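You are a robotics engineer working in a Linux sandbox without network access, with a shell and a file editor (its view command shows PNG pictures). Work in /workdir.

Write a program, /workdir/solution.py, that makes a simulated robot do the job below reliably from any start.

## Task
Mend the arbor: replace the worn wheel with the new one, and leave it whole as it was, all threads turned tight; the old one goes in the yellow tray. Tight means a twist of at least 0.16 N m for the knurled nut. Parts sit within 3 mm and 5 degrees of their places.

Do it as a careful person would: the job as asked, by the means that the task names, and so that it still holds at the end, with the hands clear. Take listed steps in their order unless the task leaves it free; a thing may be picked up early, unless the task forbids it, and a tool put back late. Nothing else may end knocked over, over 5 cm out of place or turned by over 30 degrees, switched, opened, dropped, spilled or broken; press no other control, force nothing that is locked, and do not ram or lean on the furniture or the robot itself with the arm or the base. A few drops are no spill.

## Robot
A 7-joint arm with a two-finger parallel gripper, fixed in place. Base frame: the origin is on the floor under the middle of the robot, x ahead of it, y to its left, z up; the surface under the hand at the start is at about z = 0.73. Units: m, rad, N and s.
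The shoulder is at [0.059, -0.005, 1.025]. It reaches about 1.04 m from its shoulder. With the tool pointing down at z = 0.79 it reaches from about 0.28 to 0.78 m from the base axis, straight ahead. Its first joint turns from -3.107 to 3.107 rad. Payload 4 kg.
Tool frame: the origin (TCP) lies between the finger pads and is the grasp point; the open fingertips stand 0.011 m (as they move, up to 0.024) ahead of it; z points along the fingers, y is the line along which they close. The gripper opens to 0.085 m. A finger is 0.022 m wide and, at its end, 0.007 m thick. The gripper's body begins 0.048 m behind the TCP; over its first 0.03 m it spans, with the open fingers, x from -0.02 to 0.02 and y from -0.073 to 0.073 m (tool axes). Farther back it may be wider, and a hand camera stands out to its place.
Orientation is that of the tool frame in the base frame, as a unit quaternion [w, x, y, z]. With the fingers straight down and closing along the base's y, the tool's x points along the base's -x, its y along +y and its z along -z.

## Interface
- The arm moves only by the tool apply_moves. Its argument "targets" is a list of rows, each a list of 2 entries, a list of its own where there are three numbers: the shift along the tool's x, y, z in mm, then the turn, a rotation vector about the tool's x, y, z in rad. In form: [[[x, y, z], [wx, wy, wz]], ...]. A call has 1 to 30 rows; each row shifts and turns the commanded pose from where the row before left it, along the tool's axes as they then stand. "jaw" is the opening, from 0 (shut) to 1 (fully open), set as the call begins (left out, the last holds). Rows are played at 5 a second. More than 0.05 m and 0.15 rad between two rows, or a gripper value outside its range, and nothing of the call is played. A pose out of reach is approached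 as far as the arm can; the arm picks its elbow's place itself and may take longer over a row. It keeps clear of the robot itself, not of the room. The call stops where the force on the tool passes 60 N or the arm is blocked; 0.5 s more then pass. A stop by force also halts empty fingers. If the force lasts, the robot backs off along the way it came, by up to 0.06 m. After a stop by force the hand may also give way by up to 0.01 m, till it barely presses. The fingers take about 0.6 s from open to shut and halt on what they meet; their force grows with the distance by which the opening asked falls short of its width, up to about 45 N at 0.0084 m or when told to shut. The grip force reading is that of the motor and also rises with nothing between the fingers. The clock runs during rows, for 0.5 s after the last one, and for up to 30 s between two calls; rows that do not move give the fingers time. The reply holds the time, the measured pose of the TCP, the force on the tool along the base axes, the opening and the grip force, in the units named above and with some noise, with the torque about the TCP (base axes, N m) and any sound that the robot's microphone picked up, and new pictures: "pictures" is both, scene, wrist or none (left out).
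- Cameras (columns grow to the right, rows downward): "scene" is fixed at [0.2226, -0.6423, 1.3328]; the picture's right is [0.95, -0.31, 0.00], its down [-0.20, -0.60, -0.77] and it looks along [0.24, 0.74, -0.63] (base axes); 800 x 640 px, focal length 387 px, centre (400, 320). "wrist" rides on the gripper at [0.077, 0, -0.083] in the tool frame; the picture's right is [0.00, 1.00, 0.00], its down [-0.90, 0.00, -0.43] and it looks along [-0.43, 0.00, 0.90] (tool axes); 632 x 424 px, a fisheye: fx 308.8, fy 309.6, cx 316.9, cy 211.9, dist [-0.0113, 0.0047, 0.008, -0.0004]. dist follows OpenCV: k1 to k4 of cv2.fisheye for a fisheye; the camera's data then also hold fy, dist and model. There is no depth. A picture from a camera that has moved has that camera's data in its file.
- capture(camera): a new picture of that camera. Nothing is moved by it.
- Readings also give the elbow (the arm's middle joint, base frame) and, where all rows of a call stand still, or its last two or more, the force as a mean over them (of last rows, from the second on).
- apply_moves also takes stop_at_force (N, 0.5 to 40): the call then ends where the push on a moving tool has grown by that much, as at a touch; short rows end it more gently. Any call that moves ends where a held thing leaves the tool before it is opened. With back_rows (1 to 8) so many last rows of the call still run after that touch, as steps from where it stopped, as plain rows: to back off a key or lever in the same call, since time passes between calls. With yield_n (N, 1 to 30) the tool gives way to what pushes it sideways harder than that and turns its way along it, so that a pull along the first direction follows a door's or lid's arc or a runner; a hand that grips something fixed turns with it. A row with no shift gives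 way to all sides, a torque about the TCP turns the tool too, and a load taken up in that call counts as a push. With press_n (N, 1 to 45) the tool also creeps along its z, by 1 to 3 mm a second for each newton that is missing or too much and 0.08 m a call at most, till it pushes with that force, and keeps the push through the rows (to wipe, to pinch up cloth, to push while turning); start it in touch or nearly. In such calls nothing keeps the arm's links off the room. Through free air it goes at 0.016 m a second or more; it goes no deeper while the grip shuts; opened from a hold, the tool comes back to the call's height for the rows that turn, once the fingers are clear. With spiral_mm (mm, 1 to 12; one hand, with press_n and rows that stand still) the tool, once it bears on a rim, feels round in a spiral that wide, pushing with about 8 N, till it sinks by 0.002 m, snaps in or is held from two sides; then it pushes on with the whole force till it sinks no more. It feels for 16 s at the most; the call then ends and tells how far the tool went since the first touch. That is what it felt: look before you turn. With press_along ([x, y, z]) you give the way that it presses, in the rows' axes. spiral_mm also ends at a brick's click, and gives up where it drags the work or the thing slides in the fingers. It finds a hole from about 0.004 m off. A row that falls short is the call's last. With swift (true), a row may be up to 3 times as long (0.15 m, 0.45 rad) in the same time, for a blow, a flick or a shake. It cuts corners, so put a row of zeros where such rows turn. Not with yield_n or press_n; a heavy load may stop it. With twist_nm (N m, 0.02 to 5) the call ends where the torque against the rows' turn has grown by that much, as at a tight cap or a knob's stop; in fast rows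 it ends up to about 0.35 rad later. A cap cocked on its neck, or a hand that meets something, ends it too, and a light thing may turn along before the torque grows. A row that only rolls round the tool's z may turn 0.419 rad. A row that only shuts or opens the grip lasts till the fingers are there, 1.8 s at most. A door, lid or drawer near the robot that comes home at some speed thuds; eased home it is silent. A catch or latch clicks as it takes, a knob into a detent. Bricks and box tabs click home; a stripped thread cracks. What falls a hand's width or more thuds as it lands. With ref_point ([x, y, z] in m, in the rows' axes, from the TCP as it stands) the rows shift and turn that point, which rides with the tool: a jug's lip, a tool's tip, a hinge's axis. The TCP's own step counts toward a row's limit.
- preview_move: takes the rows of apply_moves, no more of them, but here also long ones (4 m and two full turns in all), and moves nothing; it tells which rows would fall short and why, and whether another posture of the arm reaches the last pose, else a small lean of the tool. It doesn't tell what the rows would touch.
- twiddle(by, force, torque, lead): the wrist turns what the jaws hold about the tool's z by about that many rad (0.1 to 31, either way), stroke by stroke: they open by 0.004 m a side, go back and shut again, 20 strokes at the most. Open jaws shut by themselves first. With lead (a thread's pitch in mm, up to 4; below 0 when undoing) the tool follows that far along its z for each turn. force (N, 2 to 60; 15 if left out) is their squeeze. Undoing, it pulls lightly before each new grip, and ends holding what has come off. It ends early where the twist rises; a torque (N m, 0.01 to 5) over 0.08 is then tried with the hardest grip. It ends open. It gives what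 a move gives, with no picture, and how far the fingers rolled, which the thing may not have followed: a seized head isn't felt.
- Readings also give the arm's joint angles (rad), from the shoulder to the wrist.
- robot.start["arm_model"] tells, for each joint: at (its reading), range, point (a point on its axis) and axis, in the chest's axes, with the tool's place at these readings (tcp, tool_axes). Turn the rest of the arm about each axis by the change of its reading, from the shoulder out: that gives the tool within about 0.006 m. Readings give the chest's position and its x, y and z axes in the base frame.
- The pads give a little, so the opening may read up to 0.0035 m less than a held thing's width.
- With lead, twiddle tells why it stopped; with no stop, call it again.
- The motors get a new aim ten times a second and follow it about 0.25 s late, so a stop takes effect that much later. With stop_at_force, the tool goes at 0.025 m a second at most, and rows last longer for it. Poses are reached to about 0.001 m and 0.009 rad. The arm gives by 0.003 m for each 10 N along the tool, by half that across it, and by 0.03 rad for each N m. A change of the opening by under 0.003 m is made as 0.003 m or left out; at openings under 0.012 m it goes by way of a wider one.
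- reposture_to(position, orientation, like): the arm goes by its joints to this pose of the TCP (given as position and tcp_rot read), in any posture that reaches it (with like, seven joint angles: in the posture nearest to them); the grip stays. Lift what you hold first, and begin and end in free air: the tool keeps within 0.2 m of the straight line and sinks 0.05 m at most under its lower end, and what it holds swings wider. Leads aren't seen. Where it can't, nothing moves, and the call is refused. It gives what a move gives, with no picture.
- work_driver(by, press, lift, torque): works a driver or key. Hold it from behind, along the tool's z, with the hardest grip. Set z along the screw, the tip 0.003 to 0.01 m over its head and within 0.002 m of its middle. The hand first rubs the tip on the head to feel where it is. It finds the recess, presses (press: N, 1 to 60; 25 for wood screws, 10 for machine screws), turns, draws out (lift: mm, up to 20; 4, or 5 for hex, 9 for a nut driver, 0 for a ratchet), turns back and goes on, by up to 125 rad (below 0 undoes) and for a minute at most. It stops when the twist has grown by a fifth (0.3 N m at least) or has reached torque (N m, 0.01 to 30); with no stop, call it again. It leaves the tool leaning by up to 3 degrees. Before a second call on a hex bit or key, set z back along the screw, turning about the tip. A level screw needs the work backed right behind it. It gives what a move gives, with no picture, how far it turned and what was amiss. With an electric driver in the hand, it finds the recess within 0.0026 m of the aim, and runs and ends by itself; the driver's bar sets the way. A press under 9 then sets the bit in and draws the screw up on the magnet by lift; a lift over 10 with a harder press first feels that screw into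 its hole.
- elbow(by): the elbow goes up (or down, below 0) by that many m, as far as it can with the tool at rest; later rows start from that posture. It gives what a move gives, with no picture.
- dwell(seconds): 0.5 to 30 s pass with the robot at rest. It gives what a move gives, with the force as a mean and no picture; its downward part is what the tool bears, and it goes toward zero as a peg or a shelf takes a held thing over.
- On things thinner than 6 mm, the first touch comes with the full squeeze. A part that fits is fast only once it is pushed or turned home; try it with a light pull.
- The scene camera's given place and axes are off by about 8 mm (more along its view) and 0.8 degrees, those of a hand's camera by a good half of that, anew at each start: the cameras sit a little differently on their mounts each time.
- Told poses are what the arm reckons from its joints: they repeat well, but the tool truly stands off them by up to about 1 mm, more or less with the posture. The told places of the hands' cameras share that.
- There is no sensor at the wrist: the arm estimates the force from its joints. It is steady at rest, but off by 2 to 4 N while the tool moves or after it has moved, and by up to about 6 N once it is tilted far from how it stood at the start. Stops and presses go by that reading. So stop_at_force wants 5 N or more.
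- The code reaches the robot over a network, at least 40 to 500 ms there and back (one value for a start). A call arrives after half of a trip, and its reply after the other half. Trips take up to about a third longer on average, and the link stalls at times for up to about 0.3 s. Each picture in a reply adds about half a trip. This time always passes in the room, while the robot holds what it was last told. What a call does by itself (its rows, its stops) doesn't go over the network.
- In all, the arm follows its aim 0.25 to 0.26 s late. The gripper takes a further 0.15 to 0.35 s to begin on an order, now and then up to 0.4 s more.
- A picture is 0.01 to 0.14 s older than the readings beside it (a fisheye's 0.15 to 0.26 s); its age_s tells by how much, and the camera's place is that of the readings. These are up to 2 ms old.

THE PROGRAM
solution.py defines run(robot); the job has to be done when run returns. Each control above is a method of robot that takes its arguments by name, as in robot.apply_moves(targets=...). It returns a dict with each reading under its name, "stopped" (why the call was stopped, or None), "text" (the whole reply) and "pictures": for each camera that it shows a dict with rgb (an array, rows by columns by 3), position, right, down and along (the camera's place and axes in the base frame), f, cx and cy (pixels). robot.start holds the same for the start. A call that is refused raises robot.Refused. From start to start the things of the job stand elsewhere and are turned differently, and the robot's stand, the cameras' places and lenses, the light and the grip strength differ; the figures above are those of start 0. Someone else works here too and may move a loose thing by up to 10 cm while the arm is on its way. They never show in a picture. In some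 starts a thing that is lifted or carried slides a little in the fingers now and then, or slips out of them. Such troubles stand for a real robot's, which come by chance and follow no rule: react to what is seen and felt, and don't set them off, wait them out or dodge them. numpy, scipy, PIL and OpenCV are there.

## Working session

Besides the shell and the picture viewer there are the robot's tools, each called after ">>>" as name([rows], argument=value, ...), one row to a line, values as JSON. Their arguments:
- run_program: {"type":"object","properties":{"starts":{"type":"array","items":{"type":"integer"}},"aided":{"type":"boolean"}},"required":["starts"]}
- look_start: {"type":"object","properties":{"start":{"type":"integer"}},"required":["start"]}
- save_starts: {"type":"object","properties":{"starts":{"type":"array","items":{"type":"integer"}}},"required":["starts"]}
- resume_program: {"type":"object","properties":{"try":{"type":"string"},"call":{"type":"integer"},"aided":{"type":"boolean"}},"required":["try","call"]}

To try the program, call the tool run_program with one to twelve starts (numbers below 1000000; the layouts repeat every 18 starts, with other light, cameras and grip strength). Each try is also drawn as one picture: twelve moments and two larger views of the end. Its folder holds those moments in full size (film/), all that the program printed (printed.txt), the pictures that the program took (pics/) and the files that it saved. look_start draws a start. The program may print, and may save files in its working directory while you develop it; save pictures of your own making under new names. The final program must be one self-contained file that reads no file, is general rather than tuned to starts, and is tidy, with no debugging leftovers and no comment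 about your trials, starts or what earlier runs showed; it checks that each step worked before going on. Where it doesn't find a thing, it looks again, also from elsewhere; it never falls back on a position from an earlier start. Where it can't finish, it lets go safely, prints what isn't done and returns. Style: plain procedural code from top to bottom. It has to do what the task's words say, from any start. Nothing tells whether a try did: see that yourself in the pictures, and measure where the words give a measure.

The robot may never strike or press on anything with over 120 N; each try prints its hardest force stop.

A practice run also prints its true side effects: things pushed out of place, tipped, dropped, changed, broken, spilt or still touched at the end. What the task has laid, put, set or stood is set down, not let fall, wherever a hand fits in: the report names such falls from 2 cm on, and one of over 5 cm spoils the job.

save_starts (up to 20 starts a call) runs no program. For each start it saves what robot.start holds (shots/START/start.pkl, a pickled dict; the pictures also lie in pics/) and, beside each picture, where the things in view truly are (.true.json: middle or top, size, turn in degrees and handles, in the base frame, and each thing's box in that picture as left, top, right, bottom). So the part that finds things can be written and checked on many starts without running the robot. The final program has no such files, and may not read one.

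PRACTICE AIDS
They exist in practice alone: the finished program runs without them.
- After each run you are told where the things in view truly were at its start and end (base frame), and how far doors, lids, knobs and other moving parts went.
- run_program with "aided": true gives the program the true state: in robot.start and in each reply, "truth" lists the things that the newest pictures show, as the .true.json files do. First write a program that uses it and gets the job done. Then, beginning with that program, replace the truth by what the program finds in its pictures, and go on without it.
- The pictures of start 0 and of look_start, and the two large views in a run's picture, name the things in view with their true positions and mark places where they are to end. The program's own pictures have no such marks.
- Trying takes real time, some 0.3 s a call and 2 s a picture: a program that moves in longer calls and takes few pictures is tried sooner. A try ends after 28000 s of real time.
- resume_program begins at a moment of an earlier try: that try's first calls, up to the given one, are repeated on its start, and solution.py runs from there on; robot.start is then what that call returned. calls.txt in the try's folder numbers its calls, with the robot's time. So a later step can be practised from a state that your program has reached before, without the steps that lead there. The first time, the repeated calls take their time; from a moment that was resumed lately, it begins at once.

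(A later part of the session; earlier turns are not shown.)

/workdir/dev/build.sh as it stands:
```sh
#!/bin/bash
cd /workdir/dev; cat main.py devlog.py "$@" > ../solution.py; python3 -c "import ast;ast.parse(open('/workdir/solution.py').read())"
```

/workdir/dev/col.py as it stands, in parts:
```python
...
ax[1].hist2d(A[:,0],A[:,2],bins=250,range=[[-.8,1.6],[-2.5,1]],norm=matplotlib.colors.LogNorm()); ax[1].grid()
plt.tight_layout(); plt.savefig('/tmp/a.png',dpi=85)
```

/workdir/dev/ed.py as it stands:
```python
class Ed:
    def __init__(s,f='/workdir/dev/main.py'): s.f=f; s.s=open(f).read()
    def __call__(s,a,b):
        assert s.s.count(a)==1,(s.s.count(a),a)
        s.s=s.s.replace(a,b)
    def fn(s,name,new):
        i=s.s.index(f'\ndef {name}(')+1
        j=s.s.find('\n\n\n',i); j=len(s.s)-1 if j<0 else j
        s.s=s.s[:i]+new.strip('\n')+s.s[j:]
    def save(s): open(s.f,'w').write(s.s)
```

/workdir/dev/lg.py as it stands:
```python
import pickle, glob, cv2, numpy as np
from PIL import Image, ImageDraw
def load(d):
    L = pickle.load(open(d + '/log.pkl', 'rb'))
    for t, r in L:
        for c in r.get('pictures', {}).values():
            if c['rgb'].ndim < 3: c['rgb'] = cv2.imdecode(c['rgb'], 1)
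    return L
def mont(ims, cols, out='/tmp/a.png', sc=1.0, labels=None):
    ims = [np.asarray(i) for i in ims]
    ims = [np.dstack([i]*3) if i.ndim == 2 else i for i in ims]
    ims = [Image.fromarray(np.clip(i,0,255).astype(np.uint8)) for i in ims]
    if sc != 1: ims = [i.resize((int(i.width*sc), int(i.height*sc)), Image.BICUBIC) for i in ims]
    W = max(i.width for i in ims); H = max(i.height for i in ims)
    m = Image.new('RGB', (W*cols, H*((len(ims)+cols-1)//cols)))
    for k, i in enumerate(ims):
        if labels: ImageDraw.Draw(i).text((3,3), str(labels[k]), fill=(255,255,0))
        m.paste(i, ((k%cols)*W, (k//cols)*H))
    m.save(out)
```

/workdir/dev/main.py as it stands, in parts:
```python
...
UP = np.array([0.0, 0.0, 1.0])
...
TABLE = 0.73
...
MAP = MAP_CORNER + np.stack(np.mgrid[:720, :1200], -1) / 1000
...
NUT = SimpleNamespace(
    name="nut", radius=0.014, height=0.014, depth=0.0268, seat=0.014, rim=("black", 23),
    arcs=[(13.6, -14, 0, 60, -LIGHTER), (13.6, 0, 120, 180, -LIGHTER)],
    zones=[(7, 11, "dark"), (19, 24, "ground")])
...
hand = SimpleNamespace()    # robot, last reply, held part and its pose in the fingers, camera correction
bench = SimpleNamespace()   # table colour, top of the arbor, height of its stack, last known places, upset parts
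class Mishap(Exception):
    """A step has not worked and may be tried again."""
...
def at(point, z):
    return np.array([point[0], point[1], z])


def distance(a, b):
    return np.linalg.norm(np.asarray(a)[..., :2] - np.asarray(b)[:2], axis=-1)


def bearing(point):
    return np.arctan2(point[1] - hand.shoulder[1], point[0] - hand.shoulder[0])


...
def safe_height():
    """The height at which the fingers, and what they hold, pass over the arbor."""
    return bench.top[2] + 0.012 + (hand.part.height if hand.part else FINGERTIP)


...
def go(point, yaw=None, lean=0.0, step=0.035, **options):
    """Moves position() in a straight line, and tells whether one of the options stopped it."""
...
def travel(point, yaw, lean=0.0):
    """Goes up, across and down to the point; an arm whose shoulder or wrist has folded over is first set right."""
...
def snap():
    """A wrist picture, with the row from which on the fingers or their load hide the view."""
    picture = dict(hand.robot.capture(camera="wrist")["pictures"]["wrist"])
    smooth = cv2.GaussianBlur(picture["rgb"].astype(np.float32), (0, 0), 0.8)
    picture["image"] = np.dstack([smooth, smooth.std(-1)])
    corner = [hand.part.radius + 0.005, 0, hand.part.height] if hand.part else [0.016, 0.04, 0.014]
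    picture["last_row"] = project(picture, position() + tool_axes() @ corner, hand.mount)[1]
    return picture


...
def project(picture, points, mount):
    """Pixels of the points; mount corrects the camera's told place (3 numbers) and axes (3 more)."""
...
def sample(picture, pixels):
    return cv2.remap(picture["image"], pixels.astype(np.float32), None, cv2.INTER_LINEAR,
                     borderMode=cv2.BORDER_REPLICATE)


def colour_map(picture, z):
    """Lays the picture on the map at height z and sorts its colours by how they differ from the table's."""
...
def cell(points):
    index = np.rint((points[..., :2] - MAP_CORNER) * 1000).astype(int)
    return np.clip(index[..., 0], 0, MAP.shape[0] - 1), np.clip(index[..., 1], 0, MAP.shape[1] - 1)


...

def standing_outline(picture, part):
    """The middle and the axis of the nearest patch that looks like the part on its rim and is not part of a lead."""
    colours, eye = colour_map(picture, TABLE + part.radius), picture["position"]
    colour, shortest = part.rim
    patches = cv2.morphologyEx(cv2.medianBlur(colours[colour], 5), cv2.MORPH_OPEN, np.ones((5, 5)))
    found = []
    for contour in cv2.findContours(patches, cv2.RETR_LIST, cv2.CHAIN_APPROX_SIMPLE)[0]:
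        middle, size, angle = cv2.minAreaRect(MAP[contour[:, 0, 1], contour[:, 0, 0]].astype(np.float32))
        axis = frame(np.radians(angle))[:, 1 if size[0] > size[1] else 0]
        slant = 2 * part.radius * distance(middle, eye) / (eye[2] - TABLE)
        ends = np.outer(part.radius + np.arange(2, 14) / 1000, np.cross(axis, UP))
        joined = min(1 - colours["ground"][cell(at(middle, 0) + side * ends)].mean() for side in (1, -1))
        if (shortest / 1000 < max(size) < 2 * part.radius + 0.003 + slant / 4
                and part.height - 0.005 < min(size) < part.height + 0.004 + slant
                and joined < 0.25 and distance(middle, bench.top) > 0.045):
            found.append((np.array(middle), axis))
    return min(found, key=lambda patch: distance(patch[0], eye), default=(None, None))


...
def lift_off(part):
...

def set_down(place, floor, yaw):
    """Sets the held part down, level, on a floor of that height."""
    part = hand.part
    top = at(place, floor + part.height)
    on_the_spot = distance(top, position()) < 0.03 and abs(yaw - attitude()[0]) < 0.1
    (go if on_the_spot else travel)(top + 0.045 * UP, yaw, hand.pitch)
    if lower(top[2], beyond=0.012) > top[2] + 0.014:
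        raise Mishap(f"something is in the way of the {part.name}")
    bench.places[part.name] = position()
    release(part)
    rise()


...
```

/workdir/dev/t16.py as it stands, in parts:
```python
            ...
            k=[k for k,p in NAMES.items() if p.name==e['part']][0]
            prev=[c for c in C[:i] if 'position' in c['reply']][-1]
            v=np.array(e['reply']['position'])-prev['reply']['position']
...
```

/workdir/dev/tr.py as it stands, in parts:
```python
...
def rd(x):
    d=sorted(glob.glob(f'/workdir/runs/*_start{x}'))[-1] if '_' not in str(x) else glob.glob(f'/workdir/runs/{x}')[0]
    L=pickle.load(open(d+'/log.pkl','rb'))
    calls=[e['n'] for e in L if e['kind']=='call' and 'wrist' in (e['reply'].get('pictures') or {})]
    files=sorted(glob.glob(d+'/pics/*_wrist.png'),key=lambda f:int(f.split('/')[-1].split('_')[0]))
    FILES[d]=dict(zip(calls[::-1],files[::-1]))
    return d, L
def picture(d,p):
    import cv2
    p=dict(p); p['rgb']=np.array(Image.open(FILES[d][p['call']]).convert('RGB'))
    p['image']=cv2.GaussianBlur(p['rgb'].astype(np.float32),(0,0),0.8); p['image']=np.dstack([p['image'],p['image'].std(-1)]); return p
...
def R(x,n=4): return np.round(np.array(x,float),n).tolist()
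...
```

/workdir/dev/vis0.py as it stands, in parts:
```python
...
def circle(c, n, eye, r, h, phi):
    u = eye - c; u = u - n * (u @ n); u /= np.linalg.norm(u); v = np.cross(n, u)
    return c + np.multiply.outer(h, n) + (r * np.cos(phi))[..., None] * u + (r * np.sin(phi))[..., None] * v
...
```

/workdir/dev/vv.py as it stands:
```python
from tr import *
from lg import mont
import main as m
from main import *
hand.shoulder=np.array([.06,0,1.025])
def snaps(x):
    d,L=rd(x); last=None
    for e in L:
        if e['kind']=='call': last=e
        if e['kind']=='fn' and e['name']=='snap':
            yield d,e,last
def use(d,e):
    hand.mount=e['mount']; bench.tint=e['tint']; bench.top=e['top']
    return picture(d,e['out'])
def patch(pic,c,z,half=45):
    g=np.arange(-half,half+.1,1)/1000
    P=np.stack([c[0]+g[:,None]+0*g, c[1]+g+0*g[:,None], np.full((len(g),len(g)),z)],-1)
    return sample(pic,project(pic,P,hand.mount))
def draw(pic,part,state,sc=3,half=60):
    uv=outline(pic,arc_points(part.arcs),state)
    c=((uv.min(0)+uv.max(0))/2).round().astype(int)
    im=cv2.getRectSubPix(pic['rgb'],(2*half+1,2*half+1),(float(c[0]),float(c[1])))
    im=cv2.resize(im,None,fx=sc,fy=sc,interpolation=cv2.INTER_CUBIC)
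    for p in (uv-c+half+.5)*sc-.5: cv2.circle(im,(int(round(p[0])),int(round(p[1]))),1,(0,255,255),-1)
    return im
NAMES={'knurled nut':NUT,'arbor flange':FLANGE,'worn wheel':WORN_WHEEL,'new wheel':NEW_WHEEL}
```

```bash
cd /workdir/dev; ls ../shots | head -5; ls ../shots/1000 ../shots/1000/pics 2>/dev/null; cat > t17.py <<'EOF'
import os
from vv import *
out={}
for dd in sorted(glob.glob('/workdir/runs/02[56]_start*')):
    s=int(dd.split('start')[1]); d,L=rd(dd.split('/')[-1])
    P=[R(e['args'][0],2) for e in L if e['kind']=='fn' and e['name']=='set_down'][:2]
    top=[e['top'] for e in L if e['kind']=='fn'][-1]
    pics=[e for e in L if e['kind']=='fn' and e['name']=='snap' and e['out']['position'][2]>1.05]
    if s%18 in out: continue
    acc=np.zeros((720,1200,3)); best=np.full((720,1200),9.)
    for e in pics[:5]:
        hand.mount=np.zeros(6); pic=picture(d,e['out'])
        px=project(pic,np.dstack([MAP,np.full(MAP.shape[:2],TABLE)]),hand.mount)
        ok=(px[...,1]>2)&(px[...,1]<pic['last_row'])&(np.hypot(px[...,0]-pic['cx'],px[...,1]-pic['cy'])<0.95*pic['cx'])
        dist=np.where(ok,distance(MAP,pic['position']),9); m_=dist<best
        acc[m_]=sample(pic,px)[...,:3][m_]; best[m_]=dist[m_]
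    im=acc.astype(np.uint8).copy()
    for p in P: cv2.circle(im,(int((p[1]+.6)*1000),int((p[0]-.25)*1000)),15,(255,0,0),5)
    im=np.ascontiguousarray(cv2.resize(im,None,fx=.33,fy=.33,interpolation=cv2.INTER_AREA)[::-1,::-1])
    cv2.putText(im,f"{s%18} {R(top[:2],2)}",(3,14),0,.5,(255,255,0),1)
    out[s%18]=im
ims=[out[k] for k in sorted(out)]
while len(ims)%4: ims.append(ims[0]*0)
Image.fromarray(np.vstack([np.hstack(ims[i:i+4]) for i in range(0,len(ims),4)])).save('/tmp/lay.png')
EOF
python3 t17.py
```

```text
0
1
10
1000
1001
../shots/1000:
pics
start.pkl

../shots/1000/pics:
000_scene.json
000_scene.png
000_scene.true.json
000_wrist.json
000_wrist.png
000_wrist.true.jsonTraceback (most recent call last):
  File "/workdir/dev/t17.py", line 5, in <module>
    s=int(dd.split('start')[1]); d,L=rd(dd.split('/')[-1])
                                     ~~^^^^^^^^^^^^^^^^^^^
  File "/workdir/dev/tr.py", line 6, in rd
    L=pickle.load(open(d+'/log.pkl','rb'))
                  ~~~~^^^^^^^^^^^^^^^^^^^
FileNotFoundError: [Errno 2] No such file or directory: '/workdir/runs/025_start3006/log.pkl'
```

View /tmp/lay.png

```text
The path /tmp/lay.png does not exist. Please provide a valid path.
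```

```bash
cd /workdir/dev; python3 - <<'EOF'
import glob
print(sorted((int(f.split('start')[1].split('/')[0])%18,f.split('/')[-2]) for f in glob.glob('/workdir/runs/0[123]*/log.pkl') if f.split('/')[-2][:3] in('018','021','022','024','030','012')))
EOF
sed -i "s#02\[56\]_start\*#0[123]*_start*#; s#    s=int(dd.split('start')\[1\]); d,L=rd#    if not os.path.exists(dd+'/log.pkl') or dd.split('/')[-1][:3] not in ('018','021','022','024','030') or int(dd.split('start')[1])%18 in out: continue\n    s=int(dd.split('start')[1]); d,L=rd#" t17.py; sed -i "s#sorted(glob.glob('/workdir/runs/0\[123\]\*_start\*'))#sorted(glob.glob('/workdir/runs/0[123]*_start*'))[::-1]#" t17.py; python3 t17.py
```

```text
[(0, '012_start54'), (0, '022_start1008'), (0, '022_start1044'), (0, '024_start1008'), (0, '024_start1044'), (0, '030_start3996'), (0, '030_start4014'), (1, '012_start55'), (1, '021_start1009'), (1, '022_start1009'), (1, '024_start1009'), (2, '012_start56'), (3, '012_start57'), (4, '012_start58'), (4, '021_start2002'), (4, '021_start58'), (4, '022_start1012'), (5, '012_start59'), (5, '021_start2003'), (5, '021_start59'), (5, '022_start1013'), (6, '012_start60'), (7, '012_start61'), (7, '021_start2005'), (7, '021_start61'), (8, '012_start62'), (8, '030_start4004'), (8, '030_start4022'), (9, '012_start63'), (9, '021_start2007'), (9, '022_start1017'), (10, '012_start64'), (11, '012_start65'), (11, '030_start4007'), (11, '030_start4025'), (12, '030_start3036'), (12, '030_start4008'), (12, '030_start4026'), (12, '030_start4044'), (13, '021_start1003'), (13, '022_start1003'), (13, '022_start1021'), (13, '024_start1021'), (14, '021_start1022'), (14, '022_start1022'), (14, '024_start1022'), (14, '030_start4010'), (14, '030_start4028'), (15, '021_start1023'), (15, '022_start1023'), (15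, '024_start1023'), (16, '021_start1042'), (16, '022_start1024'), (16, '022_start1042')]
```

View /tmp/lay.png

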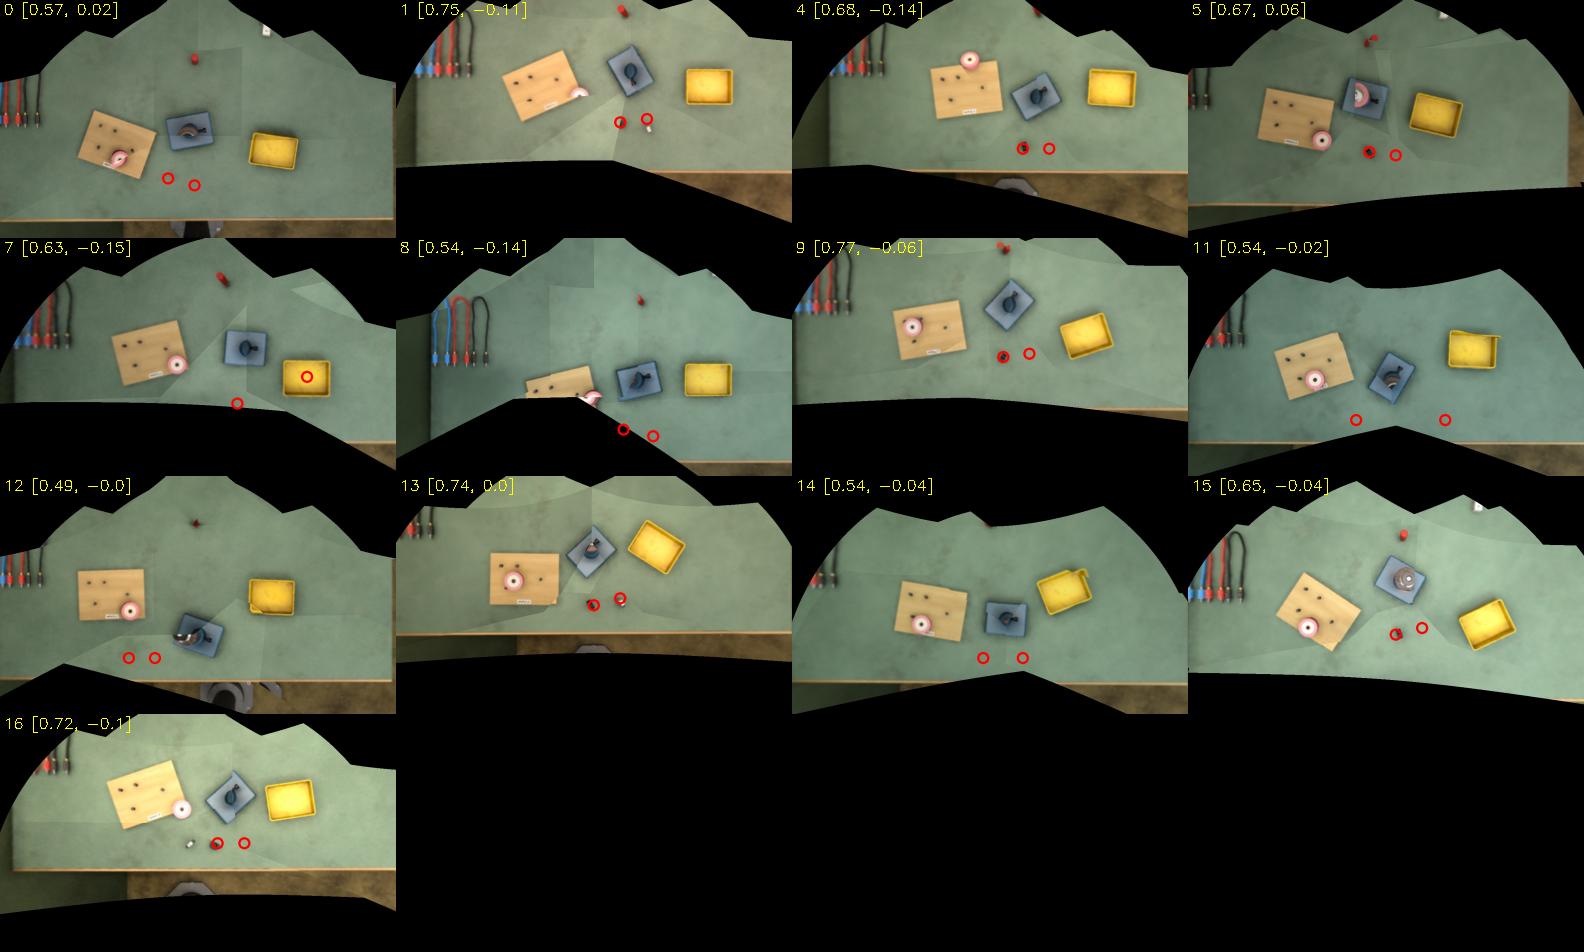

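```bash
cd /workdir/dev; cat > t18.py <<'EOF'
from vv import *
ims=[]
for run in ('030_start4007','030_start3036'):
    d,L=rd(run); sn=None
    for e in L:
        if e['kind']=='fn' and e['name']=='snap': sn=e
        if e['kind']=='fn' and e['name']=='standing_outline' and e['out'][0] is not None and len(ims)<24:
            pic=use(d,sn); c=e['out'][0]
            col=colour_map(pic,TABLE+0.014); i,j=cell(at(c,0))
            a=patch(pic,c,TABLE+0.014,45)[...,:3].astype(np.uint8)
            g=np.pad(np.dstack([col['black'],col['ground'],0*col['ground']]),((45,45),(45,45),(0,0)))[i:i+91,j:j+91]*255
            im=cv2.resize(np.vstack([a,g.astype(np.uint8)]),None,fx=1.5,fy=1.5)
            cv2.putText(im,f"{sn['n']} z{pic['position'][2]:.2f}",(1,12),0,.4,(255,255,255),1); ims.append(im)
            print(run,sn['n'],R(c,3),R(e['out'][1],2),round(float(distance(c,pic['position'])),3))
while len(ims)%8: ims.append(ims[0]*0)
Image.fromarray(np.vstack([np.hstack(ims[i:i+8]) for i in range(0,len(ims),8)])).save('/tmp/a.png')
EOF
python3 t18.py
```

```text
030_start4007 251 [0.345, -0.561] [0.98, -0.18, 0.0] 0.414
030_start4007 255 [0.343, -0.214] [0.83, -0.55, 0.0] 0.133
030_start4007 291 [0.334, -0.095] [0.21, -0.98, 0.0] 0.199
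030_start4007 295 [0.664, 0.421] [0.0, 1.0, 0.0] 0.421
030_start4007 297 [0.658, 0.467] [0.0, 1.0, 0.0] 0.042
030_start4007 299 [0.658, 0.468] [0.0, 1.0, 0.0] 0.015
030_start4007 299 [0.658, 0.468] [0.0, 1.0, 0.0] 0.015
030_start4007 332 [0.657, 0.469] [0.0, 1.0, 0.0] 0.015
030_start4007 332 [0.657, 0.469] [0.0, 1.0, 0.0] 0.015
030_start4007 381 [0.738, 0.464] [0.0, 1.0, 0.0] 0.312
030_start4007 411 [0.655, 0.47] [0.0, 1.0, 0.0] 0.016
030_start4007 419 [0.345, -0.56] [1.0, -0.0, 0.0] 0.411
030_start4007 463 [0.344, -0.561] [0.96, -0.29, 0.0] 0.412
030_start4007 541 [0.656, 0.47] [0.0, 1.0, 0.0] 0.016
030_start4007 541 [0.656, 0.47] [0.0, 1.0, 0.0] 0.016
030_start3036 228 [0.632, -0.594] [0.0, 1.0, 0.0] 0.327
030_start3036 240 [0.796, -0.592] [0.0, 1.0, 0.0] 0.44
030_start3036 270 [0.338, 0.011] [1.0, 0.0, 0.0] 0.168
030_start3036 272 [0.335, -0.261] [0.99, -0.14, 0.0] 0.278
030_start3036 280 [0.63, -0.593] [0.0, -1.0, 0.0] 0.327
030_start3036 326 [0.633, -0.593] [0.0, 1.0, 0.0] 0.327
030_start3036 336 [0.807, 0.512] [0.0, 1.0, 0.0] 0.362
030_start3036 340 [0.796, -0.591] [0.0, 1.0, 0.0] 0.44
030_start3036 370 [0.311, -0.141] [0.18, 0.98, 0.0] 0.305
```

View /tmp/a.png

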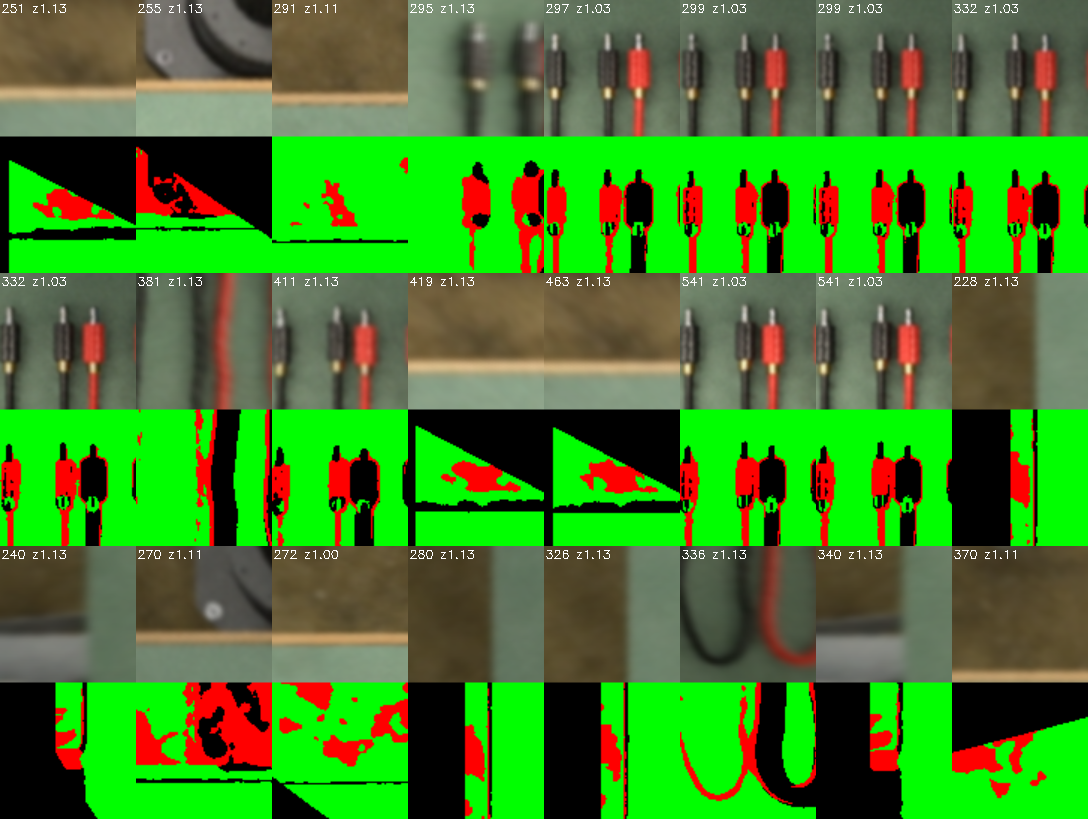

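```bash
cd /workdir/dev; python3 t13.py 021_start 022_start 024_start 030_start4004 > /tmp/before.txt 2>&1; python3 - <<'EOF'
from ed import *
r=Ed()
r("""        ends = np.outer(part.radius + np.arange(2, 14) / 1000, np.cross(axis, UP))
        joined = min(1 - colours["ground"][cell(at(middle, 0) + side * ends)].mean() for side in (1, -1))
""","""        ends = np.outer(part.radius + np.arange(2, 14) / 1000, np.cross(axis, UP))
        ends = ends[:, None] + np.outer([-0.003, 0, 0.003], axis)
        joined = min(1 - colours["ground"][cell(at(middle, 0) + side * ends)].min(1).mean() for side in (1, -1))
""")
r.save()
EOF
python3 t13.py 021_start 022_start 024_start 030_start4004 > /tmp/after.txt 2>&1; diff /tmp/before.txt /tmp/after.txt | cut -c1-330; wc -l /tmp/after.txt; python3 - <<'EOF'
import sys; sys.path.insert(0,'/workdir/dev')
from vv import *
for run in ('030_start4007','030_start3036'):
    d,L=rd(run); sn=None
    for e in L:
        if e['kind']=='fn' and e['name']=='snap': sn=e
        if e['kind']=='fn' and e['name']=='standing_outline' and e['out'][0] is not None and distance(e['out'][0],sn['out']['position'])<0.05:
            print(run,sn['n'],R(e['out'][0],3),standing_outline(use(d,sn),NUT)[0])
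EOF
```

```text
25,26c25,26
< 419 false; near: [('021_start1042', 477, 'knurled nut', 0.03, [0.57, -0.07]), ('021_start1042', 477, 'arbor flange', 0.04, [0.58, -0.07]), ('021_start2003', 488, 'knurled nut', 0.03, [0.66, 0.57]), ('021_start2003', 499, 'knurled nut', 0.03, [0.66, 0.57]), ('021_start2003', 534, 'knurled nut', 0.03, [0.66, 0.57]), ('021_start2
< Counter({'arbor flange': 222, 'knurled nut': 138, 'worn wheel': 54, 'new wheel': 5})
---
> 363 false; near: [('021_start1042', 477, 'knurled nut', 0.03, [0.57, -0.07]), ('021_start1042', 477, 'arbor flange', 0.04, [0.58, -0.07]), ('021_start2003', 697, 'arbor flange', 0.03, [0.64, 0.58]), ('022_start1017', 208, 'knurled nut', 0.02, [0.7, -0.1]), ('022_start1017', 208, 'arbor flange', 0.01, [0.71, -0.1])]
> Counter({'arbor flange': 190, 'knurled nut': 115, 'worn wheel': 54, 'new wheel': 4})
26 /tmp/after.txt
030_start4007 297 [0.658, 0.467] None
030_start4007 299 [0.658, 0.468] None
030_start4007 299 [0.658, 0.468] None
030_start4007 332 [0.657, 0.469] None
030_start4007 332 [0.657, 0.469] None
030_start4007 411 [0.655, 0.47] None
030_start4007 541 [0.656, 0.47] None
030_start4007 541 [0.656, 0.47] None
030_start3036 376 [0.657, 0.518] None
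030_start3036 376 [0.657, 0.518] None
030_start3036 411 [0.664, 0.521] None
030_start3036 411 [0.664, 0.521] None
030_start3036 499 [0.685, 0.525] [0.68470269 0.52456355]
```

```bash
cd /workdir/dev; python3 - <<'EOF'
from ed import *
r=Ed()
r("""def lift_off(part):
    height""","""def lift_off(part):
    \"\"\"Lifts the part off the spindle and turns the hand so that, if it falls, it rolls along the table.\"\"\"
    height""")
r("""        raise Mishap(f"the {part.name} sticks on the spindle")
""","""        raise Mishap(f"the {part.name} sticks on the spindle")
    go(at(bench.top, safe_height()), bearing(bench.top))
""")
r("""    travel(at(above, safe_height()), bearing(above) + np.pi / 2 - 2 * hand.pitch, hand.pitch)
""","""    travel(at(above, safe_height()), bearing(above), hand.pitch)
    go(at(above, safe_height()), bearing(above) + np.pi / 2 - 2 * hand.pitch, hand.pitch)
""")
r.save()
EOF
./build.sh; awk 'length>120' main.py
```

```text
(no output)
```

>>> run_program(starts=[3036,4007,4004,2005,3018,4025,1009,1022,1023,1003,1042,2003], aided=true)

```text
start 3036: the program ran to its end; ended at 751 s after 409 calls; force stops 0; side effects: none; picture: runs/031_start3036/film.png
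truly, at the start (base frame, m): arbor middle [0.489, -0.005, 0.796], turned -109.0 degrees; new wheel middle [0.564, 0.207, 0.747], turned 133.0 degrees; arbor flange middle [0.489, -0.005, 0.844], turned -109.0 degrees; knurled nut middle [0.489, -0.005, 0.857], turned -109.0 degrees; worn wheel middle [0.489, -0.005, 0.83], turned -109.0 degrees; tray top [0.605, -0.225, 0.734], turned -92.0 degrees
truly, at the end (base frame, m): arbor middle [0.489, -0.005, 0.796], turned -109.0 degrees; new wheel middle [0.489, -0.005, 0.83], turned -164.0 degrees; arbor flange middle [0.489, -0.005, 0.844], turned -40.0 degrees; knurled nut middle [0.489, -0.005, 0.857], turned -46.0 degrees; worn wheel middle [0.606, -0.225, 0.742], turned -110.0 degrees; tray top [0.606, -0.225, 0.734], turned -92.0 degrees; yellow tray middle [0.606, -0.225, 0.745], turned -92.0 degrees
Trying again: the nut slipped out of the fingers.
Trying again: the fingers do not get round the nut.
Done: the new wheel is on, the nut is tight and the worn wheel is in the tray.

start 4007: the program ran to its end; ended at 611 s after 314 calls; force stops 0; side effects: none; picture: runs/031_start4007/film.png
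truly, at the start (base frame, m): arbor middle [0.545, -0.018, 0.796], turned -31.0 degrees; new wheel middle [0.537, 0.206, 0.747], turned -143.0 degrees; arbor flange middle [0.545, -0.018, 0.844], turned -31.0 degrees; knurled nut middle [0.545, -0.018, 0.857], turned -31.0 degrees; worn wheel middle [0.545, -0.018, 0.83], turned -31.0 degrees; tray top [0.622, -0.252, 0.734], turned -93.0 degrees; yellow tray middle [0.622, -0.252, 0.745], turned -93.0 degrees
truly, at the end (base frame, m): arbor middle [0.545, -0.018, 0.796], turned -31.0 degrees; new wheel middle [0.545, -0.018, 0.83], turned -80.0 degrees; arbor flange middle [0.545, -0.018, 0.844], turned 72.0 degrees; knurled nut middle [0.545, -0.018, 0.857], turned -63.0 degrees; worn wheel middle [0.625, -0.253, 0.742], turned -27.0 degrees; tray top [0.622, -0.252, 0.734], turned -93.0 degrees; yellow tray middle [0.622, -0.252, 0.745], turned -93.0 degrees; end stop middle [0.825, -0.045, 0.752], turned -103.0 degrees
Trying again: the new wheel is not where it was seen.
Trying again: the flange slipped out of the fingers.
Done: the new wheel is on, the nut is tight and the worn wheel is in the tray.

start 4004: the program ran to its end; ended at 596 s after 283 calls; force stops 0; side effects: none; picture: runs/031_start4004/film.png
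truly, at the start (base frame, m): arbor middle [0.541, -0.136, 0.796], turned -77.0 degrees; new wheel middle [0.492, 0.004, 0.747], turned 6.0 degrees; arbor flange middle [0.541, -0.136, 0.844], turned -77.0 degrees; knurled nut middle [0.541, -0.136, 0.857], turned -77.0 degrees; worn wheel middle [0.541, -0.136, 0.83], turned -77.0 degrees; tray top [0.547, -0.339, 0.734], turned -90.0 degrees; wheel board middle [0.492, 0.098, 0.74], turned -76.0 degrees
truly, at the end (base frame, m): arbor middle [0.541, -0.136, 0.796], turned -77.0 degrees; new wheel middle [0.541, -0.136, 0.83], turned 59.0 degrees; arbor flange middle [0.541, -0.136, 0.844], turned 30.0 degrees; knurled nut middle [0.541, -0.136, 0.857], turned -122.0 degrees; worn wheel middle [0.548, -0.338, 0.742], turned -61.0 degrees; tray top [0.548, -0.34, 0.734], turned -90.0 degrees; yellow tray middle [0.548, -0.34, 0.745], turned -90.0 degrees; end stop middle [0.775, -0.145, 0.752], turned -103.0 degrees
Trying again: the nut slipped out of the fingers.
Done: the new wheel is on, the nut is tight and the worn wheel is in the tray.

start 2005: the program ran to its end; ended at 553 s after 291 calls; force stops 0; side effects: none; picture: runs/031_start2005/film.png
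truly, at the start (base frame, m): arbor middle [0.633, -0.15, 0.796], turned -95.0 degrees; new wheel middle [0.588, 0.052, 0.747], turned -20.0 degrees; arbor flange middle [0.633, -0.15, 0.844], turned -95.0 degrees; knurled nut middle [0.633, -0.15, 0.857], turned -95.0 degrees; worn wheel middle [0.633, -0.15, 0.83], turned -95.0 degrees; tray top [0.546, -0.331, 0.734], turned -91.0 degrees; wheel board middle [0.621, 0.134, 0.74], turned -76.0 degrees; yellow tray middle [0.546, -0.331, 0.745], turned -91.0 degrees; end stop middle [0.825, -0.095, 0.752], turned -103.0 degrees
truly, at the end (base frame, m): arbor middle [0.633, -0.15, 0.796], turned -95.0 degrees; new wheel middle [0.633, -0.15, 0.83], turned 50.0 degrees; arbor flange middle [0.633, -0.15, 0.844], turned 5.0 degrees; knurled nut middle [0.633, -0.15, 0.857], turned -119.0 degrees; worn wheel middle [0.548, -0.331, 0.742], turned -80.0 degrees; tray top [0.547, -0.331, 0.734], turned -91.0 degrees; yellow tray middle [0.547, -0.331, 0.745], turned -91.0 degrees
Trying again: the fingers did not close on the nut.
Done: the new wheel is on, the nut is tight and the worn wheel is in the tray.

start 3018: the program ran to its end; ended at 767 s after 388 calls; force stops 0; side effects: none; picture: runs/031_start3018/film.png
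truly, at the start (base frame, m): arbor middle [0.489, -0.005, 0.796], turned -109.0 degrees; new wheel middle [0.564, 0.207, 0.747], turned 133.0 degrees; arbor flange middle [0.489, -0.005, 0.844], turned -109.0 degrees; knurled nut middle [0.489, -0.005, 0.857], turned -109.0 degrees; worn wheel middle [0.489, -0.005, 0.83], turned -109.0 degrees; tray top [0.605, -0.225, 0.734], turned -92.0 degrees; yellow tray middle [0.605, -0.225, 0.745], turned -92.0 degrees
truly, at the end (base frame, m): arbor middle [0.489, -0.005, 0.796], turned -109.0 degrees; new wheel middle [0.489, -0.005, 0.83], turned 161.0 degrees; arbor flange middle [0.489, -0.005, 0.844], turned -47.0 degrees; knurled nut middle [0.489, -0.005, 0.857], turned -165.0 degrees; worn wheel middle [0.606, -0.226, 0.742], turned -109.0 degrees; tray top [0.606, -0.225, 0.734], turned -92.0 degrees; yellow tray middle [0.606, -0.225, 0.745], turned -92.0 degrees
Trying again: the new wheel is not where it was seen.
Trying again: the new wheel slipped out of the fingers.
Trying again: the new wheel slipped out of the fingers.
Trying again: the fingers did not close on the new wheel.
Trying again: the new wheel slipped out of the fingers.
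Trying again: the fingers do not get round the new wheel.
Done: the new wheel is on, the nut is tight and the worn wheel is in the tray.

start 4025: the program ran to its end; ended at 885 s after 423 calls; force stops 0; side effects: none; picture: runs/031_start4025/film.png
truly, at the start (base frame, m): arbor middle [0.545, -0.018, 0.796], turned -31.0 degrees; new wheel middle [0.537, 0.206, 0.747], turned -143.0 degrees; arbor flange middle [0.545, -0.018, 0.844], turned -31.0 degrees; knurled nut middle [0.545, -0.018, 0.857], turned -31.0 degrees; worn wheel middle [0.545, -0.018, 0.83], turned -31.0 degrees; tray top [0.621, -0.252, 0.734], turned -93.0 degrees; wheel board middle [0.58, 0.213, 0.74], turned -72.0 degrees; yellow tray middle [0.621, -0.252, 0.745], turned -93.0 degrees
truly, at the end (base frame, m): arbor middle [0.544, -0.018, 0.796], turned -31.0 degrees; new wheel middle [0.544, -0.018, 0.83], turned -86.0 degrees; arbor flange middle [0.544, -0.018, 0.844], turned 75.0 degrees; knurled nut middle [0.544, -0.018, 0.857], turned -80.0 degrees; worn wheel middle [0.622, -0.251, 0.742], turned -31.0 degrees; tray top [0.622, -0.252, 0.734], turned -93.0 degrees; yellow tray middle [0.622, -0.252, 0.745], turned -93.0 degrees; end stop middle [0.825, -0.045, 0.752], turned -103.0 degrees
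Trying again: the flange slipped out of the fingers.
Trying again: the flange slipped out of the fingers.
Trying again: the flange lay upside down.
Done: the new wheel is on, the nut is tight and the worn wheel is in the tray.

start 1009: the program ran to its end; ended at 775 s after 379 calls; force stops 0; side effects: none; picture: runs/031_start1009/film.png
truly, at the start (base frame, m): arbor middle [0.754, -0.11, 0.796], turned -150.0 degrees; new wheel middle [0.68, 0.043, 0.747], turned 128.0 degrees; arbor flange middle [0.754, -0.11, 0.844], turned -150.0 degrees; knurled nut middle [0.754, -0.11, 0.857], turned -150.0 degrees; worn wheel middle [0.754, -0.11, 0.83], turned -150.0 degrees; tray top [0.709, -0.343, 0.734], turned -90.0 degrees; wheel board middle [0.71, 0.157, 0.74], turned -66.0 degrees
truly, at the end (base frame, m): arbor middle [0.754, -0.11, 0.796], turned -150.0 degrees; new wheel middle [0.754, -0.11, 0.83], turned -156.0 degrees; arbor flange middle [0.754, -0.11, 0.844], turned -49.0 degrees; knurled nut middle [0.754, -0.11, 0.857], turned 164.0 degrees; worn wheel middle [0.71, -0.342, 0.742], turned -140.0 degrees; tray top [0.71, -0.343, 0.734], turned -90.0 degrees; yellow tray middle [0.71, -0.343, 0.745], turned -90.0 degrees
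Trying again: the fingers did not close on the nut.
Trying again: the nut slipped out of the fingers.
Trying again: the nut slipped out of the fingers.
Done: the new wheel is on, the nut is tight and the worn wheel is in the tray.

start 1022: the program ran to its end; ended at 670 s after 336 calls; force stops 0; side effects: none; picture: runs/031_start1022/film.png
truly, at the start (base frame, m): arbor middle [0.543, -0.043, 0.796], turned -94.0 degrees; new wheel middle [0.524, 0.208, 0.747], turned 133.0 degrees; arbor flange middle [0.543, -0.043, 0.844], turned -94.0 degrees; knurled nut middle [0.543, -0.043, 0.857], turned -94.0 degrees; worn wheel middle [0.543, -0.043, 0.83], turned -94.0 degrees; tray top [0.624, -0.217, 0.734], turned -68.0 degrees; wheel board middle [0.563, 0.184, 0.74], turned -99.0 degrees; yellow tray middle [0.624, -0.217, 0.745], turned -68.0 degrees
truly, at the end (base frame, m): arbor middle [0.543, -0.043, 0.796], turned -94.0 degrees; new wheel middle [0.543, -0.043, 0.83], turned 174.0 degrees; arbor flange middle [0.543, -0.043, 0.844], turned 10.0 degrees; knurled nut middle [0.543, -0.043, 0.857], turned 143.0 degrees; worn wheel middle [0.624, -0.215, 0.742], turned -67.0 degrees; tray top [0.624, -0.218, 0.734], turned -68.0 degrees; yellow tray middle [0.624, -0.218, 0.745], turned -68.0 degrees
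Trying again: the flange slipped out of the fingers.
Trying again: the fingers do not get round the new wheel.
Trying again: the new wheel slipped out of the fingers.
Done: the new wheel is on, the nut is tight and the worn wheel is in the tray.

start 1023: the program ran to its end; ended at 785 s after 398 calls; force stops 0; side effects: none; picture: runs/031_start1023/film.png
truly, at the start (base frame, m): arbor middle [0.651, -0.043, 0.796], turned -119.0 degrees; new wheel middle [0.517, 0.224, 0.747], turned -57.0 degrees; arbor flange middle [0.651, -0.043, 0.844], turned -119.0 degrees; knurled nut middle [0.651, -0.043, 0.857], turned -119.0 degrees; worn wheel middle [0.651, -0.043, 0.83], turned -119.0 degrees; tray top [0.53, -0.293, 0.734], turned -64.0 degrees; wheel board middle [0.557, 0.201, 0.74], turned -123.0 degrees; black plug middle [0.606, 0.429, 0.737], turned 90.0 degrees
truly, at the end (base frame, m): arbor middle [0.651, -0.043, 0.796], turned -119.0 degrees; new wheel middle [0.651, -0.043, 0.83], turned 3.0 degrees; arbor flange middle [0.65, -0.043, 0.844], turned 109.0 degrees; knurled nut middle [0.651, -0.043, 0.857], turned -143.0 degrees; worn wheel middle [0.53, -0.293, 0.742], turned -87.0 degrees; tray top [0.53, -0.293, 0.734], turned -64.0 degrees; yellow tray middle [0.53, -0.293, 0.745], turned -64.0 degrees
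Trying again: the flange slipped out of the fingers.
Trying again: the fingers do not get round the flange.
Done: the new wheel is on, the nut is tight and the worn wheel is in the tray.

start 1003: the program ran to its end; ended at 930 s after 475 calls; force stops 0; side effects: ga worn on the floor; ga worn was dropped, not set down; picture: runs/031_start1003/film.png
truly, at the start (base frame, m): arbor middle [0.74, 0.005, 0.796], turned -47.0 degrees; new wheel middle [0.66, 0.232, 0.747], turned -159.0 degrees; arbor flange middle [0.74, 0.005, 0.844], turned -47.0 degrees; knurled nut middle [0.74, 0.005, 0.857], turned -47.0 degrees; worn wheel middle [0.74, 0.005, 0.83], turned -47.0 degrees; tray top [0.753, -0.187, 0.734], turned -123.0 degrees
truly, at the end (base frame, m): arbor middle [0.74, 0.005, 0.796], turned -47.0 degrees; arbor flange middle [0.74, 0.005, 0.816], turned -47.0 degrees; new wheel middle [0.66, 0.232, 0.747], turned -159.0 degrees; arbor flange middle [0.596, -0.077, 0.736], turned -46.0 degrees; knurled nut middle [0.581, 0.004, 0.737], turned -166.0 degrees; tray top [0.759, -0.188, 0.734], turned -123.0 degrees; yellow tray middle [0.759, -0.188, 0.745], turned -123.0 degrees
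Trying again: the worn wheel slipped out of the fingers.
Trying again: the worn wheel is nowhere to be seen.
Trying again: the worn wheel is nowhere to be seen.
Trying again: the worn wheel is nowhere to be seen.
Trying again: the worn wheel is nowhere to be seen.
Trying again: the worn wheel is nowhere to be seen.
Trying again: the worn wheel is nowhere to be seen.
Trying again: the worn wheel is nowhere to be seen.
Stopped: the worn wheel is nowhere to be seen. Not done: put the worn wheel in the tray, put the new wheel on, put the flange on, put the nut on, tighten the nut, check the tray.

start 1042: the program ran to its end; ended at 611 s after 312 calls; force stops 0; side effects: none; picture: runs/031_start1042/film.png
truly, at the start (base frame, m): arbor middle [0.715, -0.103, 0.796], turned -48.0 degrees; new wheel middle [0.683, 0.043, 0.747], turned 158.0 degrees; arbor flange middle [0.715, -0.103, 0.844], turned -48.0 degrees; knurled nut middle [0.715, -0.103, 0.857], turned -48.0 degrees; worn wheel middle [0.715, -0.103, 0.83], turned -48.0 degrees; tray top [0.707, -0.281, 0.734], turned -81.0 degrees; wheel board middle [0.724, 0.145, 0.74], turned -71.0 degrees
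truly, at the end (base frame, m): arbor middle [0.715, -0.103, 0.796], turned -48.0 degrees; new wheel middle [0.715, -0.103, 0.83], turned -123.0 degrees; arbor flange middle [0.715, -0.103, 0.844], turned 48.0 degrees; knurled nut middle [0.715, -0.103, 0.857], turned -55.0 degrees; worn wheel middle [0.706, -0.282, 0.742], turned -32.0 degrees; tray top [0.708, -0.281, 0.734], turned -81.0 degrees; yellow tray middle [0.708, -0.281, 0.745], turned -81.0 degrees
Trying again: the spindle could not be made out.
Done: the new wheel is on, the nut is tight and the worn wheel is in the tray.

start 2003: the program ran to its end; ended at 629 s after 310 calls; force stops 0; side effects: none; picture: runs/031_start2003/film.png
truly, at the start (base frame, m): arbor middle [0.666, 0.065, 0.796], turned -104.0 degrees; new wheel middle [0.55, 0.191, 0.747], turned -97.0 degrees; arbor flange middle [0.666, 0.065, 0.844], turned -104.0 degrees; knurled nut middle [0.666, 0.065, 0.857], turned -104.0 degrees; worn wheel middle [0.666, 0.065, 0.83], turned -104.0 degrees; tray top [0.62, -0.144, 0.734], turned -103.0 degrees; yellow tray middle [0.62, -0.144, 0.745], turned -103.0 degrees
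truly, at the end (base frame, m): arbor middle [0.666, 0.064, 0.796], turned -104.0 degrees; new wheel middle [0.667, 0.064, 0.83], turned -33.0 degrees; arbor flange middle [0.667, 0.064, 0.844], turned 0.0 degrees; knurled nut middle [0.666, 0.064, 0.857], turned -120.0 degrees; worn wheel middle [0.621, -0.143, 0.742], turned -123.0 degrees; tray top [0.62, -0.144, 0.734], turned -103.0 degrees; yellow tray middle [0.62, -0.144, 0.745], turned -103.0 degrees
Trying again: the flange slipped out of the fingers.
Trying again: the arm was stopped on its way.
Trying again: the new wheel slipped out of the fingers.
Trying again: the fingers did not close on the nut.
Done: the new wheel is on, the nut is tight and the worn wheel is in the tray.
```

```bash
cd /workdir/dev; python3 t9.py 031 | cut -c1-1000
```

```text
start1003 tilts [0, 0, 180, 0] Tz [] [115 the worn wheel slipped out of the finger] at[0.685, -0.163, 0.93] retry>take_off>lay_in_tray>search>look>travel ->worn wheel[0.032, 0.619, 0.008]/180 [165 the worn wheel is nowhere to be seen] [209 the worn wheel is nowhere to be seen] [253 the worn wheel is nowhere to be seen] [297 the worn wheel is nowhere to be seen] [341 the worn wheel is nowhere to be seen] [385 the worn wheel is nowhere to be seen] [429 the worn wheel is nowhere to be seen] [473 the worn wheel is nowhere to be seen]
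start1009 tilts [0, 0, 0, 0] Tz [-0.05, 0.56, 0.33] [196 the fingers did not close on the nut] [213 the nut slipped out of the fingers] at[0.566, 0.0, 0.904] retry>put_on>slide_on>travel>rise ->knurled nut[0.564, -0.085, 0.744]/90 [266 the nut slipped out of the fingers] at[0.629, -0.055, 0.784] retry>put_on>pick_up>lay_flat>tip>park>set_down>lower ->knurled nut[0.603, -0.091, 0.737]/0
start1022 tilts [0, 0, 0, 0] Tz [0.31, 0.22, 0.0] [94 the flange slipped out of the fingers] at[0.543, -0.042, 0.898] retry>take_off>lift_off ->arbor flange[0.543, -0.043, 0.844]/0 [155 the fingers do not get round the new whe] [175 the new wheel slipped out of the fingers] at[0.552, 0.202, 0.807] retry>put_on>pick_up ->new wheel[0.548, 0.201, 0.747]/0
start1023 tilts [0, 0, 0, 0] Tz [0.42, 0.25, 0.15] [167 the flange slipped out of the fingers] at[0.507, -0.113, 0.799] retry>put_on>pick_up ->arbor flange[0.533, -0.068, 0.736]/180 [215 the fingers do not get round the flange]
start1042 tilts [0, 0, 0, 0] Tz [0.42, 0.07, 0.24] [19 the spindle could not be made out]
start2003 tilts [0, 0, 0, 0] Tz [0.03, 0.52, 0.33] [100 the flange slipped out of the fingers] at[0.525, -0.035, 0.766] retry>take_off>park>set_down>lower [101 the arm was stopped on its way] ->arbor flange[0.524, -0.032, 0.736]/0 [143 the new wheel slipped out of the fingers] at[0.55, 0.19, 0.809] retry>put_on>pick_up ->new wheel[0.552, 0.195, 0.747]/0 [214 the fingers did not close on the nut]
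start2005 tilts [0, 0, 0, 0] Tz [0.36, 0.56, 0.18] [192 the fingers did not close on the nut]
start3018 tilts [0, 0, 0, 180] Tz [0.23, 0.04, 0.36] [145 the new wheel is not where it was seen] [166 the new wheel slipped out of the fingers] at[0.516, 0.064, 0.9] retry>put_on>slide_on>travel ->new wheel[0.495, 0.171, 0.738]/0 [189 the new wheel slipped out of the fingers] at[0.495, -0.004, 0.912] retry>put_on>slide_on [201 the fingers did not close on the new whe] ->new wheel[0.393, -0.007, 0.738]/180 [225 the new wheel slipped out of the fingers] at[0.393, -0.006, 0.899] retry>put_on>slide_on>travel>rise ->new wheel[0.386, -0.012, 0.738]/180 [240 the fingers do not get round the new whe]
start3036 tilts [0, 0, 0, 0] Tz [0.46, 0.24, 0.13] [89 the nut slipped out of the fingers] at[0.424, 0.124, 0.903] retry>take_off>park>set_down>travel ->knurled nut[0.418, 0.031, 0.737]/180 [249 the fingers do not get round the nut]
start4004 tilts [0, 0, 0, 0] Tz [0.16, 0.58, 0.41] [80 the nut slipped out of the fingers] at[0.388, -0.092, 0.903] retry>take_off>park>set_down>travel ->knurled nut[0.374, -0.131, 0.737]/0
start4007 tilts [0, 0, 0, 0] Tz [0.42, 0.33, 0.12] [133 the new wheel is not where it was seen] [178 the flange slipped out of the fingers] at[0.424, -0.126, 0.802] retry>put_on>pick_up ->arbor flange[0.42, -0.132, 0.736]/0
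start4025 tilts [0, 0, 0, 0] Tz [0.12, 0.49, 0.26] [168 the flange slipped out of the fingers] at[0.424, -0.183, 0.902] retry>put_on>slide_on>travel>rise ->arbor flange[0.43, -0.166, 0.747]/90 [244 the flange slipped out of the fingers] at[0.412, 0.151, 0.765] retry>put_on>pick_up>turn_over>tip>park>set_down>lower ->arbor flange[0.401, 0.21, 0.736]/180 [295 the flange lay upside down]
```

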